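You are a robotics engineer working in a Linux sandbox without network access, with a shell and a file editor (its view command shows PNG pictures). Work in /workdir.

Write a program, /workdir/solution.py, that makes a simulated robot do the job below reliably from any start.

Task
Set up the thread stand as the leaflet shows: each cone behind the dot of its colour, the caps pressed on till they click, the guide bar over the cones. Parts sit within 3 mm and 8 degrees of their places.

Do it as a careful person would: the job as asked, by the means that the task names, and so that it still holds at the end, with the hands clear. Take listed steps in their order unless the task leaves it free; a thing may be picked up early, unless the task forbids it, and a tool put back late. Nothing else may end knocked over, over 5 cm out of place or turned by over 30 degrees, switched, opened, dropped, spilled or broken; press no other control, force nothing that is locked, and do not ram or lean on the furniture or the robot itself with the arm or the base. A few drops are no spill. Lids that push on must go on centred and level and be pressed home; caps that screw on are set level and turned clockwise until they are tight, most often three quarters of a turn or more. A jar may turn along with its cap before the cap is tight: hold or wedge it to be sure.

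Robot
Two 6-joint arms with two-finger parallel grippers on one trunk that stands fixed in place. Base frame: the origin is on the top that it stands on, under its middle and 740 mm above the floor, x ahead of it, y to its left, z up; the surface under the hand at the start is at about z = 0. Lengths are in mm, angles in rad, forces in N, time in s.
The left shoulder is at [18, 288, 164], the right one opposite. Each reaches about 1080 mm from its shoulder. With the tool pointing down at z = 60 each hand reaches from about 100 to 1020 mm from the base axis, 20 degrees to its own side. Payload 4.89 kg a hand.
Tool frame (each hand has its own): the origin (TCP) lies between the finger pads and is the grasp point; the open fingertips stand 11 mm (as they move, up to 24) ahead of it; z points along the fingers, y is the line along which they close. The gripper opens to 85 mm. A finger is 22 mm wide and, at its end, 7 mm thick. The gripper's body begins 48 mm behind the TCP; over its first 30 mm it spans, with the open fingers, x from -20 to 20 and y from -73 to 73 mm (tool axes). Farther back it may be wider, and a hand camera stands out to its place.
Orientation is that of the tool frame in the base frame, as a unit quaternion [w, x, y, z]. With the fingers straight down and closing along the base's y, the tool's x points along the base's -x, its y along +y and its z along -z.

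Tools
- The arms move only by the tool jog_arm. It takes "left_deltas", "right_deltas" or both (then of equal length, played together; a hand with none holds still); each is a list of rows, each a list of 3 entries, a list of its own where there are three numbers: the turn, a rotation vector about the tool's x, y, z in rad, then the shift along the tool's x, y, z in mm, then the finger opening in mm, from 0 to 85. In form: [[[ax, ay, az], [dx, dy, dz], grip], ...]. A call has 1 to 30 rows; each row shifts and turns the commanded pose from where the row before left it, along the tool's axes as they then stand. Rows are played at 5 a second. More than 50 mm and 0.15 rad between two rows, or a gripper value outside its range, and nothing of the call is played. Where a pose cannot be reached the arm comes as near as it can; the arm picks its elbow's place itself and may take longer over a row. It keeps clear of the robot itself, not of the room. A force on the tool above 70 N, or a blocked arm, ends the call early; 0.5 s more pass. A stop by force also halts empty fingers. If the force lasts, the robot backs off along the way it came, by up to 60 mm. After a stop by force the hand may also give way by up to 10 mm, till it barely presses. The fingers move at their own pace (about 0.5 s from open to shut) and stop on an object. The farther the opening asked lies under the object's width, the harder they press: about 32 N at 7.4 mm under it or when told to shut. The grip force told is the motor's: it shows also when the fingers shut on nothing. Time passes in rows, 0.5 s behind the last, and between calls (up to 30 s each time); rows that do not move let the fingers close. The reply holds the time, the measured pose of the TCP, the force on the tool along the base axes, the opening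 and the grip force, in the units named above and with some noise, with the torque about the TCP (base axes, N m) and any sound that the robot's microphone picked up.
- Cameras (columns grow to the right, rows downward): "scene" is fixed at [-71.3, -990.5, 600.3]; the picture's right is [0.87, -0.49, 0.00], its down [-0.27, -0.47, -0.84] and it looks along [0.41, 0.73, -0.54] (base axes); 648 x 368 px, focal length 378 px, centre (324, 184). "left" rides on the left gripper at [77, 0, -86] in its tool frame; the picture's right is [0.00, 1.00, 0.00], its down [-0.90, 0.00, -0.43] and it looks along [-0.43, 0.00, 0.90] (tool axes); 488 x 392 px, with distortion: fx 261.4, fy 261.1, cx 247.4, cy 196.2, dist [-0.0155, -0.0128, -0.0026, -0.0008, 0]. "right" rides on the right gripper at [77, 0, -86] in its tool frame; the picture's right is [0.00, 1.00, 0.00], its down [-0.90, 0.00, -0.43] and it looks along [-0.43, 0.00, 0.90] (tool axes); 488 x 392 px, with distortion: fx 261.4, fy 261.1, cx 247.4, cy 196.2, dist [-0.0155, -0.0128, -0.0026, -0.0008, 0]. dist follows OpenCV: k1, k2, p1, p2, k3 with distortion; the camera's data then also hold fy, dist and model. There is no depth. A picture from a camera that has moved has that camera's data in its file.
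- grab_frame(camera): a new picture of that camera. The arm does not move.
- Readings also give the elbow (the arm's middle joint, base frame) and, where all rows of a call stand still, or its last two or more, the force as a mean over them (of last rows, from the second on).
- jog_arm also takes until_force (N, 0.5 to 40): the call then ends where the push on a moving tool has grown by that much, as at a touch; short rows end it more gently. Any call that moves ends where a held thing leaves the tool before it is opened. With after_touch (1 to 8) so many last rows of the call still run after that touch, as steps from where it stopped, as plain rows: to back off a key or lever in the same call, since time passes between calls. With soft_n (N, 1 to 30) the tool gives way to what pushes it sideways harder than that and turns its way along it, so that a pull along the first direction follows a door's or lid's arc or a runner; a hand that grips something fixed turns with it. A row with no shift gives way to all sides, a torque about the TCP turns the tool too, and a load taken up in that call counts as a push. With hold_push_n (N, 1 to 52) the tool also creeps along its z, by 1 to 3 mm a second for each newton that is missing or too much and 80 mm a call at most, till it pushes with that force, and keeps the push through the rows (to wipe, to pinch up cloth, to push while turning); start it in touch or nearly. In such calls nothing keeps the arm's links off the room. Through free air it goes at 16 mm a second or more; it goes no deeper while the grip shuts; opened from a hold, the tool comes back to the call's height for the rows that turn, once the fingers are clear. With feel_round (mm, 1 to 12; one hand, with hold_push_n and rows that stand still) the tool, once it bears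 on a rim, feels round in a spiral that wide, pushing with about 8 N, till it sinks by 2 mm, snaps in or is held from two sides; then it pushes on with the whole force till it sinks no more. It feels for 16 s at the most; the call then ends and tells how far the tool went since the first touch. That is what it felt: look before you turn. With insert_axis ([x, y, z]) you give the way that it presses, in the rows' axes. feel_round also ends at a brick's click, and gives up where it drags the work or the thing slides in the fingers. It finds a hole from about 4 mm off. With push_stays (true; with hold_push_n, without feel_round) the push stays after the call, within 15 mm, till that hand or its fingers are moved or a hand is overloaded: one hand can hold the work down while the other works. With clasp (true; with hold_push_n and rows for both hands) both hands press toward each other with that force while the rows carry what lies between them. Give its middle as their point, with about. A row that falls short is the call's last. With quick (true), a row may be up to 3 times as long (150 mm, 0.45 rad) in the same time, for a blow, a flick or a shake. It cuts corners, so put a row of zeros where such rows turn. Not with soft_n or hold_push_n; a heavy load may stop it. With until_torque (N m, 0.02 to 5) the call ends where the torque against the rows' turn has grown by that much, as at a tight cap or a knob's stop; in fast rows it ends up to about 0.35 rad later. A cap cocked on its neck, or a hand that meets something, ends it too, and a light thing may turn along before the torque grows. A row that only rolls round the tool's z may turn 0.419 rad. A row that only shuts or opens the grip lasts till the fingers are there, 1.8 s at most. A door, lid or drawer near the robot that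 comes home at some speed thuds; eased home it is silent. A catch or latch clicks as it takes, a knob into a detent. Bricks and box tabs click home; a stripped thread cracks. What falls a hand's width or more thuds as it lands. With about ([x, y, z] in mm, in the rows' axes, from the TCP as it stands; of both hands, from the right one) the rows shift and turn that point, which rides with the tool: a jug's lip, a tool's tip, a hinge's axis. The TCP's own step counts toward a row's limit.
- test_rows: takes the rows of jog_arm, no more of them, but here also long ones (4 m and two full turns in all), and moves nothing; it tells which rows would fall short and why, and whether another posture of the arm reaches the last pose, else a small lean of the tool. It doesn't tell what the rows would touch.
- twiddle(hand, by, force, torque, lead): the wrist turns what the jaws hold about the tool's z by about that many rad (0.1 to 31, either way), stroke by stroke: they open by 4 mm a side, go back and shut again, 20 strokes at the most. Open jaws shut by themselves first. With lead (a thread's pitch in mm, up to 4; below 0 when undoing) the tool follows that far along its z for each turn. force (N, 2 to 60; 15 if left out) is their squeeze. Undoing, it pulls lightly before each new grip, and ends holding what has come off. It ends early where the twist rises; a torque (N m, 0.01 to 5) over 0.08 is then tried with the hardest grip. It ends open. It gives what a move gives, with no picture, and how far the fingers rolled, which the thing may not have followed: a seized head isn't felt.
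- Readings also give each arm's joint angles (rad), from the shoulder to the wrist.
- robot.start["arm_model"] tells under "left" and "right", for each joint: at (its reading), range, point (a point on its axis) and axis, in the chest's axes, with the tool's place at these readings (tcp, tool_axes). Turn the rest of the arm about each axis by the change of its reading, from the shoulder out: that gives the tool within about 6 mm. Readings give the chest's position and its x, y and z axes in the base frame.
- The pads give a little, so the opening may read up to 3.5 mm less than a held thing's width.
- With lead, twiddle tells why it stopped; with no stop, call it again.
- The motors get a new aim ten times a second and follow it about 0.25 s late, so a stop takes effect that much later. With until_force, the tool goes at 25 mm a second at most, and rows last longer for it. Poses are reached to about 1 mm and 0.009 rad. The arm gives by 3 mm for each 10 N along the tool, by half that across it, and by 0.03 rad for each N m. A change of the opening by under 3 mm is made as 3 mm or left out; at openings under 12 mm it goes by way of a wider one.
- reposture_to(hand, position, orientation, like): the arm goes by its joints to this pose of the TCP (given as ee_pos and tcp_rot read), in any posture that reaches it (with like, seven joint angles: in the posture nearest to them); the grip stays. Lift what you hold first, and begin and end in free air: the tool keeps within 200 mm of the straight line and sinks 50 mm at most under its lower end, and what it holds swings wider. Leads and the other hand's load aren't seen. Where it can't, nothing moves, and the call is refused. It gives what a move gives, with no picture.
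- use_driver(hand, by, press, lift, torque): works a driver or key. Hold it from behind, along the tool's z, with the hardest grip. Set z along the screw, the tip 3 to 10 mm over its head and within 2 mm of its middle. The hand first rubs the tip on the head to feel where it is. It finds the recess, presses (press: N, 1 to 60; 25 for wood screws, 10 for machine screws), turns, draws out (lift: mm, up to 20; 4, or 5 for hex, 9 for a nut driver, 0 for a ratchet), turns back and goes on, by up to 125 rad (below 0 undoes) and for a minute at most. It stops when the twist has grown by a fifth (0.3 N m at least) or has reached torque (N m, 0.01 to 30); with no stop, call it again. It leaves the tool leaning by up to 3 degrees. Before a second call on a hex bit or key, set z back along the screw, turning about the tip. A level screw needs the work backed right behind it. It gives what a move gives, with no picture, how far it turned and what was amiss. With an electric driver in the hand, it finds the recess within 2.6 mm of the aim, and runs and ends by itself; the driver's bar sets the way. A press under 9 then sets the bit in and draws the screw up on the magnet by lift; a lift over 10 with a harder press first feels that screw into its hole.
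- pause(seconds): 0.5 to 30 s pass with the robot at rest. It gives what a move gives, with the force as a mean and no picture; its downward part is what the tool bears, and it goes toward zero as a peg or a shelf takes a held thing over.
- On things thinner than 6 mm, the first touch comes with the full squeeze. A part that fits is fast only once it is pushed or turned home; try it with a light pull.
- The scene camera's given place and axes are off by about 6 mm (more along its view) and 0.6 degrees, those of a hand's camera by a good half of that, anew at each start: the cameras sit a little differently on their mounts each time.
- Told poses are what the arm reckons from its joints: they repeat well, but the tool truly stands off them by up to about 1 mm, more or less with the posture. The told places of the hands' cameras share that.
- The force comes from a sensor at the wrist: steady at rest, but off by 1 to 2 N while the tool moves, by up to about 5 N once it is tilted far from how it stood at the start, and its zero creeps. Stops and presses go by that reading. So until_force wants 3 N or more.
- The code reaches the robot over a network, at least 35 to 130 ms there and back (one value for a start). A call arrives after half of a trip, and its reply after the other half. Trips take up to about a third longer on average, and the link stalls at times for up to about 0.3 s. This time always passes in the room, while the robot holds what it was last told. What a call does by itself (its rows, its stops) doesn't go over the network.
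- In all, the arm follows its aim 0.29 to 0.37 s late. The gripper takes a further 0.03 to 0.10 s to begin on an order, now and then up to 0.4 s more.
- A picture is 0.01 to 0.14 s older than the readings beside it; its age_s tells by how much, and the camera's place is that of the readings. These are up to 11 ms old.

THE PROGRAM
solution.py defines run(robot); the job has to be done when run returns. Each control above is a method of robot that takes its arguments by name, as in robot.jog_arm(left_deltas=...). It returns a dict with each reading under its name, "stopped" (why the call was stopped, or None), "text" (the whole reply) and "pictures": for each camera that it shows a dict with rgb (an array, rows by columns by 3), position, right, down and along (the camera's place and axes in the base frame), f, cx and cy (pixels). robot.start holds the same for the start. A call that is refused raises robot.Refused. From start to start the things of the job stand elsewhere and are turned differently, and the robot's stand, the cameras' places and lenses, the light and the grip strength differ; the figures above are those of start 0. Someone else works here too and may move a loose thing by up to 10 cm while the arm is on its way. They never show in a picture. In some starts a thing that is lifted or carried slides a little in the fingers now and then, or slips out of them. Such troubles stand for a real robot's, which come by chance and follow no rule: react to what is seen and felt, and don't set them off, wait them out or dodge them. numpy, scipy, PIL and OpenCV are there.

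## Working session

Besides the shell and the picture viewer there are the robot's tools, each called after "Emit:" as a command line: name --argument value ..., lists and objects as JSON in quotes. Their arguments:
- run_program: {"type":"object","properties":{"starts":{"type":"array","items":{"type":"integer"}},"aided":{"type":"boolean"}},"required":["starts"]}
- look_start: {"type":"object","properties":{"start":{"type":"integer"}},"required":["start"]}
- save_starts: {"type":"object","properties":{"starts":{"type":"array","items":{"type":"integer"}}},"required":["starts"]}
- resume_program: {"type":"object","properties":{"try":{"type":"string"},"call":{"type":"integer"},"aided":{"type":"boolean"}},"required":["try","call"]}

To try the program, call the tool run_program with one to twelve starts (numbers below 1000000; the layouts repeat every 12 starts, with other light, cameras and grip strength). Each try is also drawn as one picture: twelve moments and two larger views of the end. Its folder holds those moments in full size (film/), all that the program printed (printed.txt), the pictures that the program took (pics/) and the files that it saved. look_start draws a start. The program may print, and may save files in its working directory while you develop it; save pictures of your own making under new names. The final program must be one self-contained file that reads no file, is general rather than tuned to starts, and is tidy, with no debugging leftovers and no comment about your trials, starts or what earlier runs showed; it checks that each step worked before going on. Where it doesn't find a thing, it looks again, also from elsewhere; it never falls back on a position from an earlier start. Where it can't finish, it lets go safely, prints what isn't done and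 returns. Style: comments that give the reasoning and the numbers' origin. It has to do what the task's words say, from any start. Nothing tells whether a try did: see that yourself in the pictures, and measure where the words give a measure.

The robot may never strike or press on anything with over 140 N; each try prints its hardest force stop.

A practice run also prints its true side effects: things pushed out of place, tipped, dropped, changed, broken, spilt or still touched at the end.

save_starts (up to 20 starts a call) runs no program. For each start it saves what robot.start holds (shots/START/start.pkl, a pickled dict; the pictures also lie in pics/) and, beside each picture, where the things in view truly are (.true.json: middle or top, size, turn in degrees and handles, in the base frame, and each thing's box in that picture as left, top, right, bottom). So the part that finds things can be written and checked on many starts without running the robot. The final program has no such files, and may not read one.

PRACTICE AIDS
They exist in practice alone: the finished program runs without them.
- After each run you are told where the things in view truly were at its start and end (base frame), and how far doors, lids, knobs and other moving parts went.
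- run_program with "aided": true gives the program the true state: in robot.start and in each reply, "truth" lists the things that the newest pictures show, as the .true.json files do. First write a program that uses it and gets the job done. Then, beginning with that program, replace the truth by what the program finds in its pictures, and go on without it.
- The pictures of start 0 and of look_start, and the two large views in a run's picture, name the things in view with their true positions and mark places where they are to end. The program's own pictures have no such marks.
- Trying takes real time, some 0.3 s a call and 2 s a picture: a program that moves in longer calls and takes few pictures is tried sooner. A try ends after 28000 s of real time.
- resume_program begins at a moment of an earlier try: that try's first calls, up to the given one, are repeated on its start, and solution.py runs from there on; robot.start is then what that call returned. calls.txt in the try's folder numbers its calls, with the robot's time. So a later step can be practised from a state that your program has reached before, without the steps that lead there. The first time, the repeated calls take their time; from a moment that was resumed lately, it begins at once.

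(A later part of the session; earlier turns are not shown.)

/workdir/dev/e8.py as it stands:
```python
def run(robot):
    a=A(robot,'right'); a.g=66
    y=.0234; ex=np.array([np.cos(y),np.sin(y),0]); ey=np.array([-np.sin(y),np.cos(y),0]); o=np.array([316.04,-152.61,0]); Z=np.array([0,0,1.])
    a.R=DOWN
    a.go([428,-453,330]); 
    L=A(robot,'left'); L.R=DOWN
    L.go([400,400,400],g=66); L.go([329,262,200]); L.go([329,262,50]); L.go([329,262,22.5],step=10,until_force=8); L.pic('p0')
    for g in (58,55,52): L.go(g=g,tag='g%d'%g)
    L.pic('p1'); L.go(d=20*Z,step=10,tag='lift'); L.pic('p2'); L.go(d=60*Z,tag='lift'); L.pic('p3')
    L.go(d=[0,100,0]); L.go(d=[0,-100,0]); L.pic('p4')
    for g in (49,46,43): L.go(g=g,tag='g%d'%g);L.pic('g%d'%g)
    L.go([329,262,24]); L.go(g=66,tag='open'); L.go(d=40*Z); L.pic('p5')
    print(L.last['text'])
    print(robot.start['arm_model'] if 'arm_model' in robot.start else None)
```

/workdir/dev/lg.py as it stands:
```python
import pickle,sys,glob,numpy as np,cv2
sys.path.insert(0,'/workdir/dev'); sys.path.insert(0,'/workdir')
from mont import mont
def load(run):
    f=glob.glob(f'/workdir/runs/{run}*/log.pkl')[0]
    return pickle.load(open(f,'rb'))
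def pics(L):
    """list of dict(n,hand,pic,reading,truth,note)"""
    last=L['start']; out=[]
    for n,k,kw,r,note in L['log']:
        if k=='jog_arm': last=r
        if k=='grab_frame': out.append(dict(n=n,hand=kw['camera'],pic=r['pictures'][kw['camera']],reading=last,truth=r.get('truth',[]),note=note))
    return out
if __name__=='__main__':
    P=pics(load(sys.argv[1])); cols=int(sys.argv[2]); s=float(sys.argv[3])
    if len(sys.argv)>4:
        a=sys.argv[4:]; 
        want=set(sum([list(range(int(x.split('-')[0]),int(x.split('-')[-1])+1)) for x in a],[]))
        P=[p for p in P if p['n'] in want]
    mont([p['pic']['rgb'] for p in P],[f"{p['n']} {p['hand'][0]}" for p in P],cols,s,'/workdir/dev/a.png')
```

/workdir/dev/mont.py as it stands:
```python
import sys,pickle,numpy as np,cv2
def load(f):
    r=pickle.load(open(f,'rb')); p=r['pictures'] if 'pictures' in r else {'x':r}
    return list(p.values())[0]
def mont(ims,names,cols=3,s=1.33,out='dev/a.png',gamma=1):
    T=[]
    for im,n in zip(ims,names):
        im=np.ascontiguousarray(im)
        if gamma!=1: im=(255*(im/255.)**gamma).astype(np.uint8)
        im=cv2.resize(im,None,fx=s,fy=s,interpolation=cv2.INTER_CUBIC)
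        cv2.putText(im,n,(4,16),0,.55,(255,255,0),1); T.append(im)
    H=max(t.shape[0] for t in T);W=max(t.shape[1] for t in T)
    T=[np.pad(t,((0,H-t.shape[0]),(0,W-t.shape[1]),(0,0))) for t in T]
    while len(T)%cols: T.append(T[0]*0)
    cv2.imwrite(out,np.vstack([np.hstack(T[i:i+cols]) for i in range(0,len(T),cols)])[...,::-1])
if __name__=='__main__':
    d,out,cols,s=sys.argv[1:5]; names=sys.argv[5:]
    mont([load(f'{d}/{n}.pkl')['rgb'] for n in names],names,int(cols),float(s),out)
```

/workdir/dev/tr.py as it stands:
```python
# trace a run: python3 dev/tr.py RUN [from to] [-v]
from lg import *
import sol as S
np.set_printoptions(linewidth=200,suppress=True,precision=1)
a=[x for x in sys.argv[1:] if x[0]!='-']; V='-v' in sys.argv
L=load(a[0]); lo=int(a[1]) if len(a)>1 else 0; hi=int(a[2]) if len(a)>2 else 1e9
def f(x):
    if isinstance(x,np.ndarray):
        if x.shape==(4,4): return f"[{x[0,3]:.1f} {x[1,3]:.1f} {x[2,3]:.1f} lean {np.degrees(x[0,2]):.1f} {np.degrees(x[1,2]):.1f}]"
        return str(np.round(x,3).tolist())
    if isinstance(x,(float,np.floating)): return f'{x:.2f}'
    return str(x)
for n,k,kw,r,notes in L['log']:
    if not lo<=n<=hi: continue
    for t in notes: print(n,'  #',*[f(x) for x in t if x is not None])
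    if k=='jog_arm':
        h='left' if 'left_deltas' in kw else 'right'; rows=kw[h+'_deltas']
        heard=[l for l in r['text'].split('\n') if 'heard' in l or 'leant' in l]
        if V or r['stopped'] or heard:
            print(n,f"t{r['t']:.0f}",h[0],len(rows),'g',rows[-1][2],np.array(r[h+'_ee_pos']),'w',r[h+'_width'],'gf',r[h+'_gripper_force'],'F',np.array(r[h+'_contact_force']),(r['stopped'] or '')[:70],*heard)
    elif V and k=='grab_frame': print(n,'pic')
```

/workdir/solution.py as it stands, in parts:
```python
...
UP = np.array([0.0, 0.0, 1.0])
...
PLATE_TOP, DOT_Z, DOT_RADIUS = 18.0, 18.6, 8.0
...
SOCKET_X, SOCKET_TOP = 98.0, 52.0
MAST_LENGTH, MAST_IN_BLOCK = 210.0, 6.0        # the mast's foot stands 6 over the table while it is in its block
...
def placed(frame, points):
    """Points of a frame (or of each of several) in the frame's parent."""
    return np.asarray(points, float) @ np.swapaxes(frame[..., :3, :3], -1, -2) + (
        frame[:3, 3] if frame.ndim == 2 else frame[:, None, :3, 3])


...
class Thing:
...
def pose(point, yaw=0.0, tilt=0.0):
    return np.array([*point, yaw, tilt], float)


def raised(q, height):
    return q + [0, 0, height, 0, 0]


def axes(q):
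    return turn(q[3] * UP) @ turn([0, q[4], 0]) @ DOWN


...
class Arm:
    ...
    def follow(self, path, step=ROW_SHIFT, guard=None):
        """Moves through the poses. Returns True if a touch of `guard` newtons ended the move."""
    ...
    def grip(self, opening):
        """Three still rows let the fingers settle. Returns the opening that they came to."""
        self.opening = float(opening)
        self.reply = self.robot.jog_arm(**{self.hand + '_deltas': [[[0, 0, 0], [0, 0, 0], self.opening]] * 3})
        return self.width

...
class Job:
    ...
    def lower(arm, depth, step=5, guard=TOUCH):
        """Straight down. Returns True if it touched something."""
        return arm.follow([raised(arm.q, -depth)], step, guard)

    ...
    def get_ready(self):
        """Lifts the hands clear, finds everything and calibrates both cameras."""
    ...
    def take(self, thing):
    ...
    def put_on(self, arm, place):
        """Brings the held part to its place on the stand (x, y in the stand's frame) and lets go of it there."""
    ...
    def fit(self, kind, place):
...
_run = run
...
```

View /workdir/runs/015_start36/film.png

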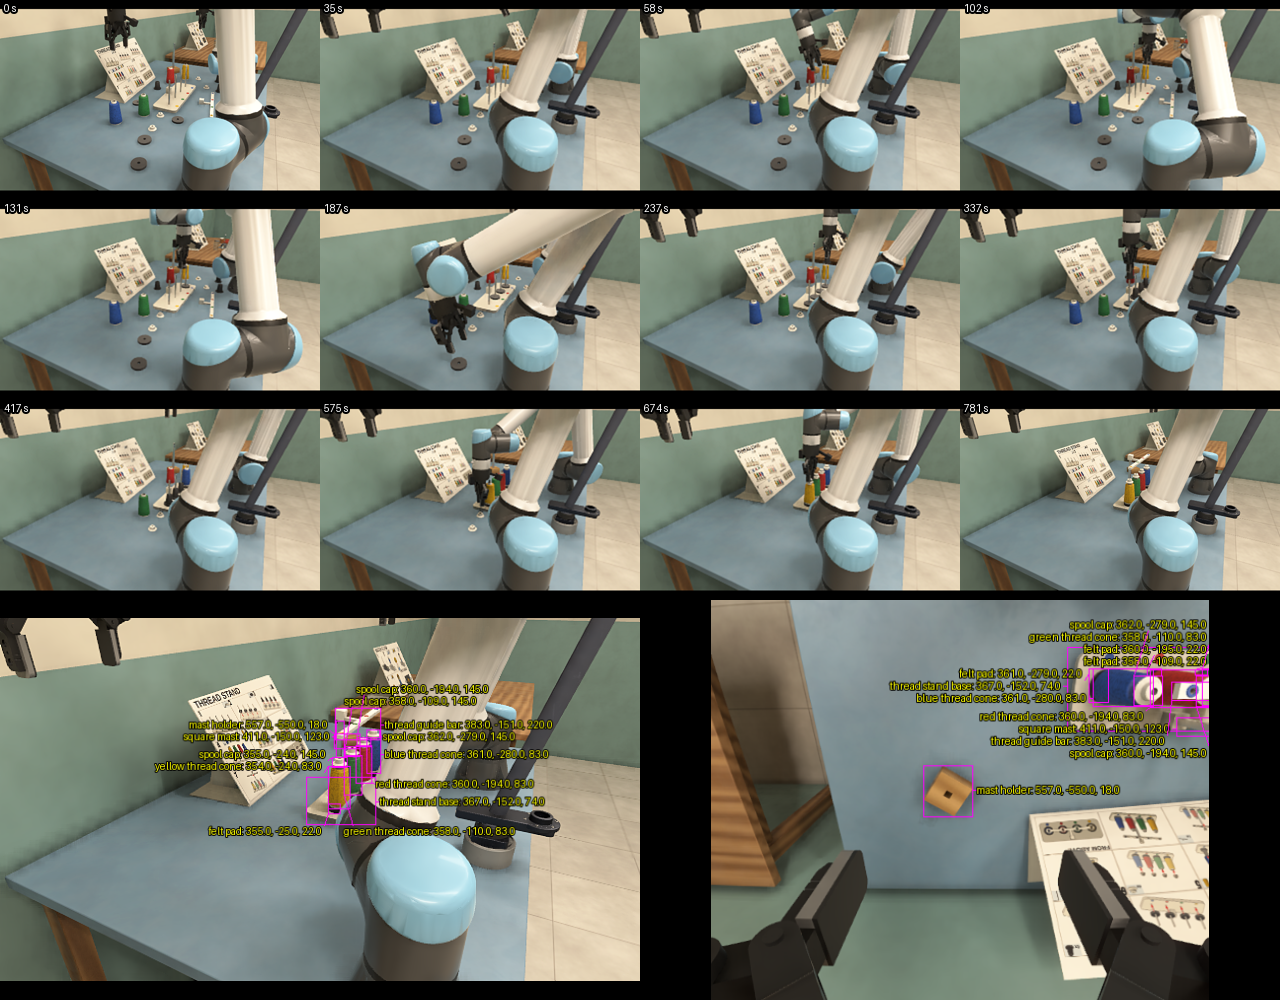

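```bash
cd /workdir; python3 dev/tr.py 015_start36 | grep -v "locate" | cut -c1-150 | awk 'NR>12' | head -70; python3 dev/tr.py 015_start37 250 270 -v | cut -c1-150
```

```text
204 t193 l 3 g 46.0 [285.4 379.9  26.1] w 46.5 gf 2.2 F [-0.2  0.1  1.5] stopped in row 3 (left hand): the held thing left the tool; the comman
210   # load pad [355.9 -23.6 171.1 lean -0.1 -0.2] [0.312, 0.231, -0.203, -0.001] 0.78
215   # load pad [355.7 -24.0 141.9 lean 0.0 -0.1] [0.214, 0.192, -0.066, 0.003] 0.83
220   # check pad [355.7 -23.7 17.8 lean 0.0 0.0] 0.87 [0.149, -0.752, -0.653, 0.001] 0.88
234   # load holder [361.1 -277.3 170.1 lean -0.0 -0.1] [-0.129, 0.876, 0.195, -0.001] 1.00
239   # load holder [360.7 -278.8 141.2 lean -0.0 -0.1] [-0.449, 0.046, 0.084, 0.0] 0.95
244   # check holder [360.6 -279.0 26.8 lean 0.0 0.0] 0.61 [-0.062, 0.412, 0.426, 0.0] 0.68
256   # load holder [357.7 -192.8 170.5 lean 0.5 0.3] [0.005, 0.842, -0.294, 0.006] 0.88
261   # load holder [358.3 -193.9 142.6 lean -0.1 0.1] [0.621, -0.023, -0.071, 0.0] 0.96
266   # check holder [358.5 -194.2 27.0 lean 0.0 0.0] 0.61 [-0.264, 0.248, -0.178, -0.001] 0.49
278   # load holder [356.2 -108.6 169.1 lean -0.4 0.0] [-0.251, 0.686, -0.025, -0.005] 0.94
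283   # load holder [357.5 -109.3 142.3 lean -0.3 0.1] [-0.154, -0.056, -0.089, -0.005] 0.94
288   # check holder [356.5 -109.3 27.0 lean 0.0 0.0] 0.61 [-0.091, -0.117, 0.307, 0.0] 0.54
300   # load holder [352.2 -23.2 170.9 lean -0.1 -0.0] [-0.202, 0.895, 0.162, -0.0] 0.98
305   # load holder [355.1 -24.4 142.1 lean -0.2 -0.0] [-0.228, -0.149, 0.11, 0.001] 0.95
310   # check holder [354.4 -24.5 27.0 lean 0.0 0.0] 0.61 [-0.115, -0.138, 0.04, -0.001] 0.58
324   # load blue [360.7 -278.7 169.7 lean 0.3 -0.5] [-0.667, 0.131, -0.066, 0.002] 0.63
329   # load blue [362.0 -279.3 142.2 lean 0.2 0.1] [0.354, 0.053, -0.024, 0.003] 0.72
330 t386 l 11 g 0.0 [ 361.8 -279.4  125.1] w 44.0 gf 40.5 F [ 0.2 -0.2  0.8] stopped in row 8 (left hand): the force on the tool changed by as much
331   # seat blue -0.21 False
335   # check blue [361.6 -278.9 31.1 lean 0.0 0.0] 0.62 [0.103, -0.675, -0.056, 0.0] 0.73
335   # trouble red no clear way for the left arm to [420 520 430]
373   # check red [358.6 -194.0 30.8 lean 0.0 0.0] 0.00 [-0.465, 0.538, -1.088, -0.002] 0.28
385   # load red [357.9 -192.8 171.1 lean 0.2 0.0] [0.448, 0.905, 0.02, 0.001] 0.68
390   # load red [358.5 -194.2 142.1 lean 0.2 0.1] [-0.025, -0.055, -0.247, 0.001] 0.65
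391 t458 r 11 g 0.0 [ 360.  -194.5  126.4] w 45.0 gf 40.9 F [-0.3 -0.6  0.8] stopped in row 7 (right hand): the force on the tool changed by as muc
392   # seat red 0.44 False
396   # check red [358.6 -194.2 30.9 lean 0.0 0.0] 0.84 [0.749, 0.782, 0.628, 0.0] 0.76
410   # load green [357.4 -108.1 170.6 lean -0.1 -0.1] [-0.411, 0.4, -0.121, 0.001] 0.67
415   # load green [357.9 -108.8 141.7 lean -0.1 -0.1] [0.104, -0.092, 0.007, 0.001] 0.69
416 t497 l 11 g 0.0 [ 359.2 -109.7  126. ] w 44.3 gf 40.4 F [-0.2  0.5  1.4] stopped in row 7 (left hand): the force on the tool changed by as much
417   # seat green 0.71 False
421   # check green [357.5 -108.7 30.9 lean 0.0 0.0] 0.64 [0.425, -1.234, 0.244, -0.0] 0.71
435   # load yellow [353.8 -22.7 171.1 lean 0.5 -0.1] [0.017, 1.003, -0.246, 0.004] 0.66
440   # load yellow [354.7 -24.5 141.9 lean -0.2 0.2] [0.11, 0.142, -0.076, -0.001] 0.67
441 t537 r 11 g 0.0 [353.7 -25.1 125.5] w 44.3 gf 40.5 F [ 0.2 -0.6  0.6] stopped in row 7 (right hand): the force on the tool changed by as muc
442   # seat yellow -0.00 False
446   # check yellow [354.7 -24.4 31.0 lean 0.0 0.0] 0.88 [-0.484, 0.253, -0.36, -0.003] 0.74
458   # load cap [361.3 -277.7 170.7 lean 0.1 0.1] [-0.519, 0.822, -0.259, 0.002] 0.70
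463   # load cap [361.1 -279.1 141.9 lean 0.2 0.1] [-0.284, 0.086, -0.348, 0.002] 0.79
463 t566 r 11 g 0.0 [ 364.8 -279.5  168.4] w 20.5 gf 40.6 F [-0.2 -1.7  1.8] stopped in row 10 (right hand): the force on the tool changed by as mu he
464   # seat cap -0.11 True
468   # check cap [360.2 -278.8 136.9 lean 0.0 0.0] 0.91 [-0.5, 0.216, 0.974, -0.003] 0.87
480   # load cap [357.4 -193.0 171.2 lean 0.3 0.2] [0.3, 0.668, -0.165, 0.004] 0.75
485   # load cap [358.2 -193.7 142.0 lean 0.1 -0.1] [0.347, 0.341, -0.11, 0.005] 0.82
485 t594 r 11 g 0.0 [ 359.  -194.7  166.7] w 20.5 gf 40.8 F [-0.8 -1.3  1.1] stopped in row 9 (right hand): the force on the tool changed by as muc he
486   # seat cap 0.31 True
490   # check cap [358.7 -194.1 136.7 lean 0.0 0.0] 0.87 [-0.593, 0.3, 1.136, -0.003] 0.82
504   # load cap [356.1 -109.0 170.4 lean -0.0 0.1] [0.762, 0.394, -0.195, 0.002] 0.73
507 t626 l 8 g 0.0 [ 359.  -109.1  174.3] w 20.5 gf 41.1 F [ 1.6  0.2 -0.4] stopped in row 8 (left hand): the force on the tool changed by as much
508   # peck cap (0, 0) [0.15, -0.079, -3.94]
510   # load cap [356.4 -107.9 171.5 lean 0.3 -0.3] [0.138, 0.06, -0.254, 0.003] 0.87
515   # load cap [357.4 -108.4 141.7 lean 0.2 0.1] [0.418, -0.103, -0.454, 0.003] 0.94
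515 t635 l 11 g 0.0 [ 359.5 -109.2  166.2] w 20.5 gf 40.8 F [ 0.  -0.1  1.3] stopped in row 10 (left hand): the force on the tool changed by as muc he
516   # seat cap 0.59 True
520   # check cap [357.5 -108.6 136.9 lean 0.0 0.0] 0.85 [-0.158, -0.012, 0.687, -0.002] 0.93
534   # load cap [353.9 -22.7 171.1 lean 0.2 -0.3] [0.08, 0.679, -0.455, 0.003] 0.85
539   # load cap [354.6 -24.3 142.2 lean 0.1 0.2] [0.009, 0.267, -0.307, 0.003] 0.83
539 t672 r 11 g 0.0 [354.8 -24.8 166.1] w 20.5 gf 40.9 F [ 0.6 -1.2  1.1] stopped in row 11 (right hand): the force on the tool changed by as mu heard
540   # seat cap 0.14 True
544   # check cap [354.3 -24.3 137.2 lean 0.0 0.0] 0.91 [-0.307, 0.321, 0.614, -0.002] 0.85
556   # load mast [412.2 -150.2 75.0 lean 0.5 -0.1] [-0.975, 0.457, -0.293, 0.009] 0.72
561   # load mast [413.5 -149.8 44.2 lean -0.4 0.1] [0.348, 0.35, 0.324, -0.007] 0.59
562 t703 r 11 g 0.0 [ 411.4 -149.9  212.5] w 12.1 gf 40.6 F [-0.1 -0.7  0.6] stopped in row 8 (right hand): the force on the tool changed by as muc
563   # seat mast 0.17 False
579   # load bar [413.9 -148.9 249.7 lean -0.4 0.2] [0.088, 0.897, 0.166, -0.005] 0.90
584   # load bar [413.9 -149.4 220.5 lean 0.2 -0.1] [-0.202, -0.118, -0.077, 0.0] 0.85
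585 t731 r 11 g 0.0 [ 414.4 -150.   238.2] w 23.9 gf 40.6 F [-0.2 -0.6  0.9] stopped in row 7 (right hand): the force on the tool changed by as muc
586   # seat bar 0.61 False
590   # check bar [414.0 -150.0 208.0 lean 0.0 0.0] 0.17 [-0.596, 0.254, -1.102, -0.035] 0.35
250   # check holder [351.0 225.9 27.1 lean 0.0 0.0] 0.61 [-0.073, 0.151, 0.081, -0.001] 0.56
252   # trouble blue no clear way for the right arm to [ 420 -520  430]
252 pic
255   # trouble blue no clear way for the right arm to [340. -40. 420.]
255 pic
258   # trouble blue no clear way for the right arm to [340. -40. 420.]
258 pic
261   # trouble blue no clear way for the right arm to [340. -40. 420.]
261 pic
264   # trouble blue no clear way for the right arm to [340. -40. 420.]
264 pic
267   # trouble blue no clear way for the right arm to [340. -40. 420.]
267 pic
```

```bash
cd /workdir && python3 - <<'EOF'
import sys; sys.path.insert(0,'dev')
from lg import *
for run,lo,hi in (('015_start37',246,255),('015_start36',331,336)):
  L=load(run)
  for n,k,kw,r,_ in L['log']:
    if lo<=n<=hi: print(n,k,[len(v) for v in kw.values() if isinstance(v,list)], r.get('right_ee_pos'), r.get('left_ee_pos'), r['text'][:400] if k=='test_rows' else '')
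EOF
python3 dev/tr.py 015_start36 590 640 | cut -c1-150;python3 dev/tr.py 015_start38 540 640 | grep -E "bar|mast" | cut -c1-150; python3 dev/lg.py 015_start36 3 1 547 550 555 566 578 589
```

```text
246 jog_arm [3] [352.3, 226.7, 105.0] [420.6, 520.1, 430.7] 
247 test_rows [5] None None every row is in reach
248 jog_arm [7] [241.2, 228.6, 218.3] [420.5, 520.1, 430.7] 
249 grab_frame [] None None 
250 test_rows [30] None None right hand would fall short: row 1 (row 1: the arm would meet the other arm; short by 18.0 mm and 0.0 rad; another posture of the arm reaches the last pose)
251 test_rows [30] None None right hand would fall short: row 1 (row 1: the arm would meet the other arm; short by 79.0 mm and 0.0 rad; another posture of the arm reaches the last pose)
252 grab_frame [] None None 
253 test_rows [11] None None right hand would fall short: row 1 (row 1: the arm would meet the other arm; short by 9.0 mm and 0.0 rad; another posture of the arm reaches the last pose)
254 test_rows [11] None None right hand would fall short: row 1 (row 1: the arm would meet the other arm; short by 69.0 mm and 0.0 rad; another posture of the arm reaches the last pose)
255 grab_frame [] None None 
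331 jog_arm [3] [421.6, -520.0, 429.3] [361.8, -279.4, 125.1] 
332 test_rows [4] None None every row is in reach
333 jog_arm [6] [421.6, -520.0, 429.3] [312.1, -280.2, 219.3] 
334 grab_frame [] None None 
335 grab_frame [] None None 
336 test_rows [12] None None every row is in reach
590   # check bar [414.0 -150.0 208.0 lean 0.0 0.0] 0.17 [-0.596, 0.254, -1.102, -0.035] 0.35
590   # trouble bar the bar does not show in its place
628   # check bar [414.9 -149.3 207.7 lean 0.0 0.0] 0.17 [-2.087, -0.294, -2.553, -0.025] 0.54
566   # locate mast [395.0 -509.9 6.1 lean -0.1 0.0] [0.0, -0.002] 0.73
569   # locate mast [395.2 -509.8 6.2 lean -0.1 0.1] [-0.002, -0.001] 0.72
575   # load mast [430.2 -105.2 74.2 lean 0.3 0.1] [-0.55, 0.574, -0.077, 0.003] 0.91
580   # load mast [432.4 -105.1 44.3 lean 0.2 -0.0] [0.523, 0.088, 0.198, 0.002] 0.73
582   # seat mast -0.19 False
586   # locate mast [431.9 -105.2 18.3 lean 0.0 0.1] [-0.002, 0.0] 0.70
589   # locate bar [258.8 -58.2 0.0 lean 0.0 0.0] 0.88 0.99
592   # locate bar [258.8 -58.1 0.2 lean 0.0 0.0] 0.90 0.82
598   # load bar [432.4 -104.4 250.5 lean -0.2 0.3] [0.114, 0.726, -0.414, -0.003] 0.94
603   # load bar [432.0 -105.3 221.0 lean -0.0 -0.1] [0.071, 0.425, 0.034, -0.004] 0.94
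605   # seat bar 1.22 False
609   # check bar [431.6 -105.2 208.2 lean 0.0 0.0] 0.11 [-1.386, -0.306, -1.607, -0.038] 0.46
```

View /workdir/dev/a.png

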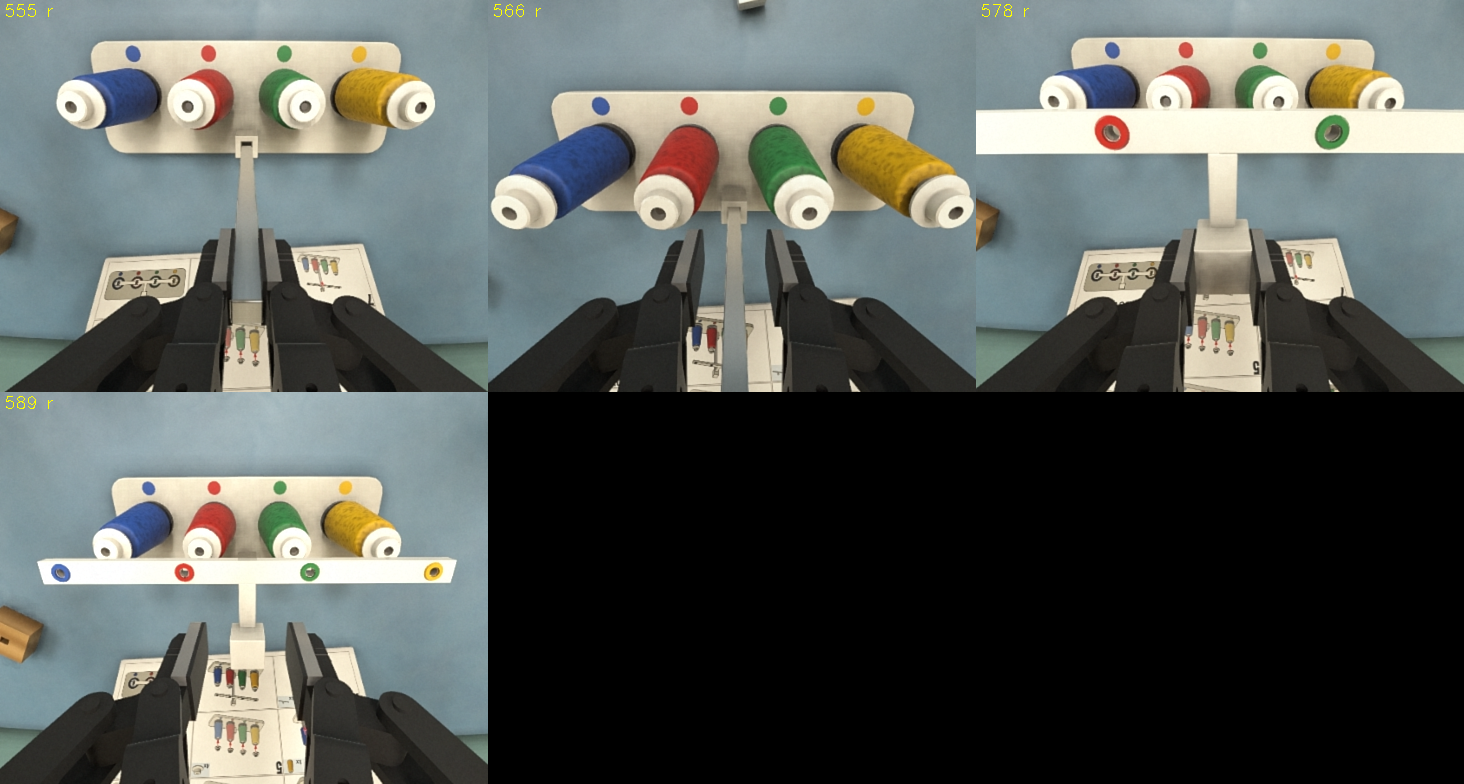

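```bash
cd /workdir && grep -n -i "until_force\|guard\|touch" dev/e8.py dev/e9.py | cut -c1-200 | head -30; grep -i -h "bar\|mast" runs/009_start0/printed.txt runs/010_start0/printed.txt | cut -c1-220 | tail -25
```

```text
dev/e8.py:7:    L.go([400,400,400],g=66); L.go([329,262,200]); L.go([329,262,50]); L.go([329,262,22.5],step=10,until_force=8); L.pic('p0')
     thread guide bar [388.0, -151.0, 222.0] -89.0 0 [208.0, 236.0]
     thread guide bar [389.0, -151.0, 222.0] -89.0 0 [208.0, 235.0]
     thread guide bar [383.0, -151.0, 220.0] -89.0 4 [204.0, 236.0]
     thread guide bar [383.0, -151.0, 220.0] -89.0 4 [204.0, 236.0]
     thread guide bar [383.0, -151.0, 220.0] -89.0 4 [204.0, 236.0]
```

```bash
cd /workdir && cat dev/e9.py | cut -c1-260 | tail -32; grep -v "^     " runs/010_start0/printed.txt | cut -c1-170 | tail -22
```

```text
SURVEY=[(340,40,420,0,.3),(430,190,420,0,0),(400,330,420,-.2,.5),(400,590,420,.25,.4),(450,470,420,0,.05)]
def run(robot):
    arms=[Arm(robot,h) for h in ('left','right')]
    for a in arms:
        q=a.q; q[2]=420; a.follow([q])
    for a in arms:
        a.follow(a.sweep(a.q,pose((420,520*a.side,430))))
    for a in arms:
        s=a.side; T=None
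        for v in SURVEY:
            q=pose((v[0],v[1]*s,v[2]),v[3]*s,v[4]); p=a.sweep(a.q,q)
            if not a.can_follow(p): print('cannot',a.hand,v); continue
            a.follow(p); r=robot.grab_frame(camera=a.hand)
            T=T or next(t for t in r['truth'] if 'base' in t['name'])
        y=np.radians(T['yaw']+90); F=upright([*T['centre'][:2],0],y)@frame_of((-51,0,0))
        for x,yy,z,yaw,tilt in [(43,60,330,0,0),(20,-30,300,.9,0),(20,30,300,-.9,0),(40,0,300,0,.5),(43,-40,190,0,0),(43,40,190,0,.4)]:
            q=pose(placed(F,(x,yy*s,z)),y+yaw,tilt); h=max(q[2],a.q[2])
            p=a.sweep(pose([*a.q[:2],h],*a.q[3:]),pose([*q[:2],h],*q[3:]))+[q]
            if not a.can_follow(p): print('cannot',a.hand,q.round(1)); continue
            a.follow(p); robot.grab_frame(camera=a.hand)
        a.follow([raised(a.q,200)]); a.follow(a.sweep(a.q,pose((420,520*a.side,430))))
open t 378.9 at [329.1 261.1  24.1] err [ 0.1 -0.9  0.1] [ 0.     0.    -0.002] F [0.0, 0.1, -0.1] M [-0.05, -0.01, 0.03] w 66.0 0.1 []
t: 379.9
left_ee_pos: [329.2, 261.3, 64.1]
left_tcp_rot: [0.0, -0.001, 1.0, 0.0]
left_contact_force: [0.2, 0.0, -0.1]
left_moment: [0.0, 0.04, 0.02]
left_width: 66.0
left_gripper_force: 0.0
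left_joint angles: [0.089, -0.241, 0.0, 2.574, 2.334, 1.571, 0.091]
left_elbow: [-41.8, 422.0, 576.7]
right_ee_pos: [427.6, -451.6, 330.8]
right_tcp_rot: [0.002, 0.0, 1.0, -0.002]
right_contact_force: [0.3, 0.6, 0.8]
right_moment: [-0.08, 0.05, 0.0]
right_width: 66.0
right_gripper_force: 0.0
right_joint angles: [-0.456, -0.358, 0.0, 1.902, 1.55, 1.573, -0.456]
right_elbow: [-70.1, -348.0, 562.0]
left joints allow a turn about the tool's z of: [3.142, -2.967]
chest position: [-0.1, -0.0, 164.1]
chest axes: [[1.0, 0.0001, 0.0], [-0.0001, 1.0, 0.0], [0.0, 0.0, 1.0]]
{'left': {'at': [0.30631, 0.39811, 0.0, 1.34862, 1.74777, 1.5701, 0.30718], 'range': [[-2.96706, 2.96706], [-1.65806, 1.95477], [0.0, 0.0], [0.03491, 2.86234], [-1.15192,
```

```bash
cd /workdir && grep -v "^     " runs/009_start0/printed.txt | cut -c1-190 | tail -24; python3 - <<'EOF'
import sys; sys.path.insert(0,'dev')
from lg import *
L=load('015_start36')
for n,k,kw,r,_ in L['log']:
    if n in (562,563,585,586,588): print(n,[t for t in r['truth'] if t['name'] in('square mast','thread guide bar')])
EOF
```

```text
try 0 -1 t 265.4 at [ 414.2 -151.2  251. ] err [0.16 0.12 0.  ] [ 0.004 -0.002 -0.003] F [0.6, 0.4, 0.9] M [-0.02, 0.07, 0.02] w 24.0 31.5 []
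try 0 0 t 271.4 at [ 413.8 -150.1  250.9] err [-0.21  0.22 -0.1 ] [ 0.004 -0.002 -0.003] F [0.2, 0.2, 0.5] M [-0.02, 0.02, 0.0] w 24.0 32.3 []
try 0 1 t 277.5 at [ 414.2 -149.1  250.6] err [ 0.21  0.22 -0.4 ] [ 0.004 -0.002 -0.003] F [-0.2, 0.0, 0.3] M [0.0, -0.02, 0.03] w 24.0 31.3 []
try 0 2 t 282.7 at [ 413.7 -148.   257.4] err [-0.27  0.32  0.  ] [ 0.006 -0.002 -0.003] F [0.4, 0.3, 1.5] M [-0.05, 0.01, 0.01] w 24.0 31.7 ['stopped in row 7 (right hand): the force']
try 0 3 t 287.8 at [ 413.9 -147.9  257.6] err [-0.04 -0.58  0.  ] [ 0.006  0.    -0.003] F [0.2, 0.8, 1.6] M [-0.1, 0.0, 0.03] w 24.0 31.5 ['stopped in row 8 (right hand): the force']
try -3 0 t 292.8 at [ 411.2 -149.9  257.5] err [0.19 0.49 0.  ] [ 0.004 -0.002 -0.003] F [-0.4, 0.0, 0.9] M [0.01, -0.09, 0.01] w 24.0 31.3 ['stopped in row 8 (right hand): the force']
try -2 0 t 298.7 at [ 412.1 -150.2  251.3] err [0.09 0.16 0.3 ] [ 0.004 -0.002 -0.003] F [-0.1, -0.4, 0.8] M [0.07, -0.04, 0.01] w 24.0 31.2 []
try -1 0 t 304.7 at [ 412.9 -150.9  250.6] err [-0.11 -0.56 -0.4 ] [ 0.004 -0.002 -0.003] F [0.2, 0.7, 0.7] M [-0.08, 0.0, 0.0] w 24.0 32.2 []
try 1 0 t 310.8 at [ 415.  -150.1  251. ] err [-0.01  0.19  0.  ] [ 0.004 -0.002 -0.003] F [-0.3, 0.5, 0.5] M [-0.06, -0.08, 0.02] w 24.0 32.1 []
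try 2 0 t 316.8 at [ 415.8 -150.7  250.9] err [-0.21 -0.43 -0.1 ] [ 0.004  0.    -0.003] F [0.3, 0.3, 0.4] M [-0.04, 0.02, 0.03] w 24.0 31.9 []
try 3 0 t 321.8 at [ 417.2 -150.3  257.5] err [ 0.19 -0.05  0.  ] [ 0.004  0.    -0.003] F [0.2, 0.4, 1.4] M [-0.07, 0.02, 0.0] w 24.0 31.9 ['stopped in row 7 (right hand): the force']
in t 329.8 at [ 414.1 -150.3  238.4] err [0.09 0.02 0.  ] [ 0.004 -0.002 -0.003] F [0.1, -0.1, 1.3] M [0.04, -0.02, 0.01] w 24.0 31.7 ['stopped in row 27 (right hand): the forc']
press8 t 331.6 at [ 414.5 -150.1  238.4] err [0.49 0.22 0.  ] [ 0.004  0.    -0.003] F [0.4, -0.3, 1.9] M [0.07, 0.05, -0.01] w 24.0 31.3 ['stopped in row 6 (right hand): the force']
press12 t 333.6 at [ 414.5 -150.   238.3] err [0.49 0.32 0.  ] [ 0.004  0.    -0.003] F [0.1, 0.6, 2.1] M [-0.08, 0.0, 0.0] w 24.0 30.9 ['stopped in row 7 (right hand): the force']
press20 t 336.4 at [ 414.4 -150.3  238.3] err [0.39 0.02 0.  ] [ 0.002 -0.008 -0.003] F [0.5, 0.3, 2.5] M [-0.03, 0.08, 0.0] w 24.0 31.8 ['stopped in row 11 (right hand): the forc']
open t 337.6 at [ 414.4 -150.3  238.3] err [0.39 0.02 0.  ] [ 0.002 -0.008 -0.003] F [0.6, 0.2, 0.4] M [-0.03, 0.09, 0.0] w 40.0 0.1 []
 t 345.9 at [268.2  71.5  21. ] err [-0.4 -0.3 -0.8] [0.002 0.002 0.002] F [0.7, -0.1, 1.5] M [0.03, 0.11, 0.0] w 66.0 0.1 ['the right forearm leant on something, up']
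g58 t 347.0 at [268.2  71.4  20.9] err [-0.4 -0.4 -0.9] [0.002 0.002 0.002] F [0.5, 0.0, 1.4] M [0.01, 0.08, 0.0] w 58.0 0.0 []
g55 t 347.9 at [268.2  71.4  20.9] err [-0.4 -0.4 -0.9] [0.002 0.002 0.002] F [0.3, -0.2, 1.4] M [0.04, 0.04, 0.0] w 54.8 0.1 []
g52 t 349.4 at [268.2  71.4  20.9] err [-0.4 -0.4 -0.9] [0.002 0.002 0.002] F [0.6, -0.1, 1.5] M [0.01, 0.08, 0.0] w 52.0 0.0 []
lift t 350.6 at [268.4  71.2  40.6] err [-0.2 -0.6 -1.2] [0.002 0.    0.002] F [0.0, 0.3, -0.2] M [-0.04, 0.02, -0.04] w 52.0 0.0 []
lift t 351.8 at [268.   70.7 101.2] err [-0.6 -1.1 -0.6] [0.002 0.    0.002] F [0.4, 0.3, -0.2] M [-0.04, 0.04, -0.02] w 52.0 0.1 []
g49 t 353.4 at [268.1  70.7 101.1] err [-0.5 -1.1 -0.7] [0.002 0.002 0.002] F [0.6, 0.2, -0.1] M [-0.01, 0.08, -0.02] w 48.8 0.0 []
g46 t 354.4 at [268.1  70.7 101.1] err [-0.5 -1.1 -0.7] [0.002 0.002 0.002] F [0.6, 0.4, -0.2] M [-0.04, 0.08, -0.02] w 46.0 0.0 []
562 [{'name': 'square mast', 'centre': [413.0, -150.0, 123.0], 'size': [12.0, 12.0, 210.0], 'yaw': -89.0, 'tilt': 0, 'foot_top_z': [18.0, 228.0]}, {'name': 'thread guide bar', 'centre': [197.0, -147.0, 13.0], 'size': [284.0, 75.0, 26.0], 'yaw': -78.0, 'tilt': 0, 'foot_top_z': [0.0, 26.0]}]
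563 [{'name': 'square mast', 'centre': [414.0, -150.0, 123.0], 'size': [12.0, 12.0, 210.0], 'yaw': -89.0, 'tilt': 0, 'foot_top_z': [18.0, 228.0]}, {'name': 'thread guide bar', 'centre': [197.0, -147.0, 13.0], 'size': [284.0, 75.0, 26.0], 'yaw': -78.0, 'tilt': 0, 'foot_top_z': [0.0, 26.0]}]
585 [{'name': 'square mast', 'centre': [414.0, -150.0, 123.0], 'size': [12.0, 12.0, 210.0], 'yaw': -89.0, 'tilt': 0, 'foot_top_z': [18.0, 228.0]}, {'name': 'thread guide bar', 'centre': [389.0, -150.0, 222.0], 'size': [284.0, 75.0, 26.0], 'yaw': -88.0, 'tilt': 1, 'foot_top_z': [208.0, 236.0]}]
586 [{'name': 'square mast', 'centre': [411.0, -150.0, 123.0], 'size': [12.0, 12.0, 210.0], 'yaw': -89.0, 'tilt': 1, 'foot_top_z': [18.0, 228.0]}, {'name': 'thread guide bar', 'centre': [383.0, -151.0, 220.0], 'size': [284.0, 75.0, 26.0], 'yaw': -89.0, 'tilt': 4, 'foot_top_z': [204.0, 236.0]}]
588 [{'name': 'square mast', 'centre': [411.0, -150.0, 123.0], 'size': [12.0, 12.0, 210.0], 'yaw': -89.0, 'tilt': 1, 'foot_top_z': [18.0, 228.0]}, {'name': 'thread guide bar', 'centre': [383.0, -151.0, 220.0], 'size': [284.0, 75.0, 26.0], 'yaw': -89.0, 'tilt': 4, 'foot_top_z': [204.0, 236.0]}]
```

```bash
cd /workdir && cat > dev/res.py <<'EOF'
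# res.py RUN STEP : replays a try offline up to the start of step STEP (0..17), writes dev/xr.py, prints the call to resume from
import sys,pickle,glob,importlib.util,base64,io,contextlib
sys.path.insert(0,'/workdir/dev')
from lg import load
class Stop(BaseException): pass
class Fake:
    class Refused(Exception): pass
    def __init__(s,L): s.start=L['start']; s.log=L['log']; s.n=0
    def __getattr__(s,k):
        def call(**kw):
            n,kk,_,r,_=s.log[s.n]
            if kk!=k: print('replay diverges at',n,kk,k); raise Stop
            s.n+=1; return r
        return call
def module(run):
    f=glob.glob(f'/workdir/runs/{run}*/solution.py')[0]
    sp=importlib.util.spec_from_file_location('old',f); m=importlib.util.module_from_spec(sp); sys.modules['old']=m; sp.loader.exec_module(m); return m
def snap(j):
    T=lambda t: t and (t.kind,t.frame.tolist())
    return dict(arms=[(a.mount.tolist(),a.table_tint.tolist(),float(a.table_light)) for a in j.arms],active=j.arms.index(j.active),
        stand=T(j.stand),leaflet=T(j.leaflet),colours=[int(c) for c in j.colours],loose=[T(t) for t in j.loose],fitted=[T(t) for t in j.fitted])
XR='''
_S = %r
def _ready(j):
    T = lambda t: t and Thing(t[0], np.array(t[1]))
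    for a, (m, t, l) in zip(j.arms, _S['arms']): a.mount, a.table_tint, a.table_light = np.array(m), np.array(t, np.float32), l
    j.active = j.arms[_S['active']]; j.stand = T(_S['stand']); j.leaflet = T(_S['leaflet']); j.colours = _S['colours']
    j.loose = [T(t) for t in _S['loose']]; j.fitted = [T(t) for t in _S['fitted']]
Job.get_ready = _ready
_steps = Job.steps
Job.steps = lambda j: _steps(j)[len(_S['fitted']):%d]
'''
if __name__=='__main__':
    run,step=sys.argv[1],int(sys.argv[2]); end=int(sys.argv[3]) if len(sys.argv)>3 else 18
    L=load(run); m=module(run); F=Fake(L); fit=m.Job.fit
    def hook(j,*a):
        if len(j.fitted)==step:
            open('/workdir/dev/xr.py','w').write(XR%(snap(j),end))
            n=F.n
            while L['log'][n-1][1]!='jog_arm': n-=1
            print('resume at call',n); raise Stop
        return fit(j,*a)
    m.Job.fit=hook
    try: m._run(F)
    except Stop: pass
EOF
python3 dev/res.py 015_start36 16; grep -c . runs/015_start36/calls.txt; sed -n '540,543p' runs/015_start36/calls.txt
cat > dev/x2.py <<'EOF'

_enter = Job.enter
def _tr(a, tag):
    print(tag, [(t['name'][:12], t['centre'], t['tilt']) for t in a.reply.get('truth', []) if t['name'] in ('square mast', 'thread guide bar')], a.reply[a.hand + '_contact_force'], [l for l in a.reply['text'].split('\n') if 'heard' in l])
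def _enter2(j, arm, place):
    _enter(j, arm, place)
    if arm.load.kind == 'mast':
        j.lower(arm, 21, guard=8)
        rise = arm.load.frame[:3, 2]
        p = placed(j.stand.frame, (place[0] - 2.5, place[1], PLATE_TOP + 5))
        q = pose(p, j.stand.yaw, np.arctan2(rise[0], -rise[2]) + 0.018)
        arm.follow([pose(p - axes(q) @ arm.load.point, q[3], q[4])]); _tr(arm, 'flush')
Job.enter = _enter2
_lg = Job.let_go
def _lg2(arm):
    _tr(arm, 'held'); _lg(arm); _tr(arm, 'free'); arm.grip(arm.opening); arm.grip(arm.opening); _tr(arm, 'later')
Job.let_go = staticmethod(_lg2)
_r0 = run
def run(robot):
    j = Job(robot); j.get_ready()
    j.fit('mast', (SOCKET_X, 0))
    place = placed(j.fitted[-1].frame, MAST_LENGTH * UP)[:2]; print(place)
    a = j.take([t for t in j.loose if t.kind == 'bar'][0]); j.put_on(a, place)
    a.follow([raised(a.q, 40)]); a.grip(0); _tr(a, 'up')
    a.follow([pose(placed(j.stand.frame, (SOCKET_X - 3, 0, 270)), j.stand.yaw)])
    j.lower(a, 30, 1.5, 36); _tr(a, 'press'); print(a.reply[a.hand + '_ee_pos'])
    a.follow([raised(a.q, 40)]); a.grip(50); _tr(a, 'end')
EOF
dev/build.sh dev/xr.py dev/x2.py
```

```text
red: no clear way for the left arm to [420 520 430]
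resume at call 542
629
540 673.6 s jog_arm
541 673.7 s test_rows
542 675.4 s jog_arm
543 675.5 s grab_frame
```

Emit:
resume_program --try "015_start36" --call 542 --aided true

```text
start 36: the program crashed; ended at 794 s after 89 calls; force stops 0; side effects: ts bar is still touched; picture: runs/016_start36/film.png
truly, at the start (base frame, mm): thread stand base middle [367.0, -152.0, 74.0], turned -89.0 degrees; felt pad middle [329.0, 262.0, 5.0], turned -35.0 degrees; cone holder middle [168.0, -341.0, 24.0], turned -46.0 degrees; yellow thread cone middle [427.0, -454.0, 53.0], turned -82.0 degrees; felt pad middle [269.0, 72.0, 5.0], turned -94.0 degrees; cone holder middle [209.0, -501.0, 24.0], turned 82.0 degrees; green thread cone middle [433.0, 91.0, 53.0], turned -98.0 degrees; felt pad middle [520.0, 9.0, 5.0], turned -113.0 degrees; cone holder middle [518.0, -214.0, 24.0], turned 158.0 degrees; red thread cone middle [485.0, -336.0, 53.0], turned -86.0 degrees; felt pad middle [282.0, 380.0, 5.0], turned -13.0 degrees; blue thread cone middle [509.0, 205.0, 53.0], turned 41.0 degrees; square mast middle [557.0, -550.0, 111.0], turned -121.0 degrees; thread guide bar middle [197.0, -147.0, 13.0], turned -78.0 degrees; spool cap middle [339.0, 182.0, 8.0], turned -88.0 degrees; spool cap middle [341.0, -485.0, 8.0], turned 39.0 degrees
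truly, at the end (base frame, mm): thread stand base middle [367.0, -152.0, 74.0], turned -89.0 degrees; felt pad middle [358.0, -109.0, 22.0], turned -39.0 degrees; yellow thread cone middle [354.0, -24.0, 83.0], turned -65.0 degrees; felt pad middle [360.0, -195.0, 22.0], turned -65.0 degrees; green thread cone middle [358.0, -110.0, 83.0], turned -81.0 degrees; felt pad middle [361.0, -279.0, 22.0], turned -78.0 degrees; red thread cone middle [360.0, -194.0, 83.0], turned -85.0 degrees; felt pad middle [355.0, -25.0, 22.0], turned -16.0 degrees; blue thread cone middle [361.0, -280.0, 83.0], turned 43.0 degrees; square mast middle [558.0, -549.0, 111.0], turned -121.0 degrees; thread guide bar middle [387.0, -149.0, 210.0], turned -88.0 degrees; spool cap middle [358.0, -109.0, 145.0], turned -66.0 degrees; spool cap middle [355.0, -24.0, 145.0], turned 70.0 degrees; spool cap middle [360.0, -194.0, 145.0], turned -113.0 degrees; spool cap middle [362.0, -279.0, 145.0], turned -111.0 degrees; leaflet middle [693.0, -160.0, 133.0], turned -85.0 degrees
mast: the mast does not sit in the fingers as it did
held [('square mast', [556.0, -551.0, 141.0], 0), ('thread guide', [197.0, -147.0, 13.0], 0)] [0.2, -0.6, 1.1] []
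free [('square mast', [559.0, -547.0, 141.0], 3), ('thread guide', [197.0, -147.0, 13.0], 0)] [0.7, -0.5, 0.6] []
later [('square mast', [559.0, -547.0, 141.0], 3), ('thread guide', [197.0, -147.0, 13.0], 0)] [0.6, -0.9, 0.7] []
[97.75189403  1.62225599]
cpu 4
Traceback (most recent call last):
  File "solution.py", line 1242, in run
    _run(spy)
    ~~~~^^^^^
  File "solution.py", line 1216, in run
    a = j.take([t for t in j.loose if t.kind == 'bar'][0]); j.put_on(a, place)
                                                            ~~~~~~~~^^^^^^^^^^
  File "solution.py", line 1107, in put_on
    raise Trouble(f'the {kind} stops {to_seat():.1f} mm over its seat')
<run_path>.Trouble: the bar stops -11.2 mm over its seat
```

```bash
cd /workdir && python3 dev/tr.py 016_start36 0 75 | cut -c1-150; python3 - <<'EOF'
import sys; sys.path.insert(0,'dev')
from lg import *
L=load('016_start36')
for n,k,kw,r,_ in L['log'][:20]:
    if k=='jog_arm': print(n,r['right_ee_pos'],[(t['centre'],t['tilt']) for t in r['truth'] if t['name'] in('square mast',)])
print([p['n'] for p in pics(L)])
EOF
python3 dev/lg.py 016_start36 3 1 1-22 60-68
```

```text
4   # locate block [556.1 -549.6 0.1 lean 0.0 0.0] 0.89 0.73
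4   # locate mast [556.1 -549.6 6.1 lean -0.0 0.1] [-0.002, -0.002] 0.72
7   # locate block [555.7 -549.6 0.3 lean 0.0 0.0] 0.89 0.92
7   # locate mast [555.7 -549.6 6.3 lean -0.0 -0.0] [0.001, -0.001] 0.64
13   # load mast [412.1 -150.2 73.8 lean 0.3 0.0] [-0.955, 0.353, -0.286, 0.008] 0.66
16 t698 r 8 g 0.0 [ 410.7 -149.1  248. ] w 12.1 gf 40.5 F [ 0.1 -0.4  0.1] stopped in row 6 (right hand): the force on the tool changed by as muc
17   # peck mast (0, 0) [-0.414, 2.515, 0.223]
19   # load mast [413.5 -150.0 74.2 lean -0.3 0.3] [-0.822, 0.208, -0.135, -0.001] 0.66
24   # load mast [413.0 -149.7 44.2 lean 0.1 -0.2] [-0.683, 0.338, -0.135, 0.003] 0.44
24   # trouble mast the mast does not sit in the fingers as it did
28 t713 r 16 g 0.0 [ 553.8 -549.4  232.2] w 12.1 gf 40.4 F [ 0.2 -0.6  1.1] stopped in row 8 (right hand): the force on the tool changed by as muc
69   # locate mast [413.7 -150.0 17.7 lean -0.1 0.4] [-0.008, -0.001] 0.36
74   # locate bar [220.9 -141.1 -0.4 lean 0.0 0.0] 0.85 0.97
2 [554.0, -551.0, 272.4] [([557.0, -550.0, 111.0], 0)]
4 [555.5, -549.0, 257.2] [([557.0, -550.0, 111.0], 0)]
5 [555.5, -549.0, 202.1] [([557.0, -550.0, 111.0], 0)]
7 [555.5, -548.9, 202.2] [([557.0, -549.0, 111.0], 0)]
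8 [555.5, -548.9, 202.2] [([557.0, -549.0, 111.0], 0)]
9 [555.5, -549.0, 242.4] [([557.0, -550.0, 151.0], 0)]
11 [411.7, -150.6, 269.7] [([413.0, -150.0, 178.0], 0)]
13 [410.8, -151.2, 265.1] [([414.0, -151.0, 174.0], 1)]
14 [410.7, -150.2, 259.6] [([414.0, -150.0, 168.0], 1)]
15 [410.6, -149.2, 252.0] [([413.0, -149.0, 161.0], 1)]
16 [410.7, -149.1, 248.0] [([413.0, -148.0, 157.0], 0)]
17 [410.1, -149.4, 269.9] [([413.0, -149.0, 179.0], 1)]
19 [410.1, -150.9, 266.2] [([413.0, -151.0, 175.0], 1)]
20 [409.2, -150.0, 259.9] [([412.0, -149.0, 168.0], 0)]
[3, 6, 12, 18, 23, 24, 35, 38, 41, 44, 47, 53, 56, 59, 62, 65, 68, 73, 76, 82, 87]
```

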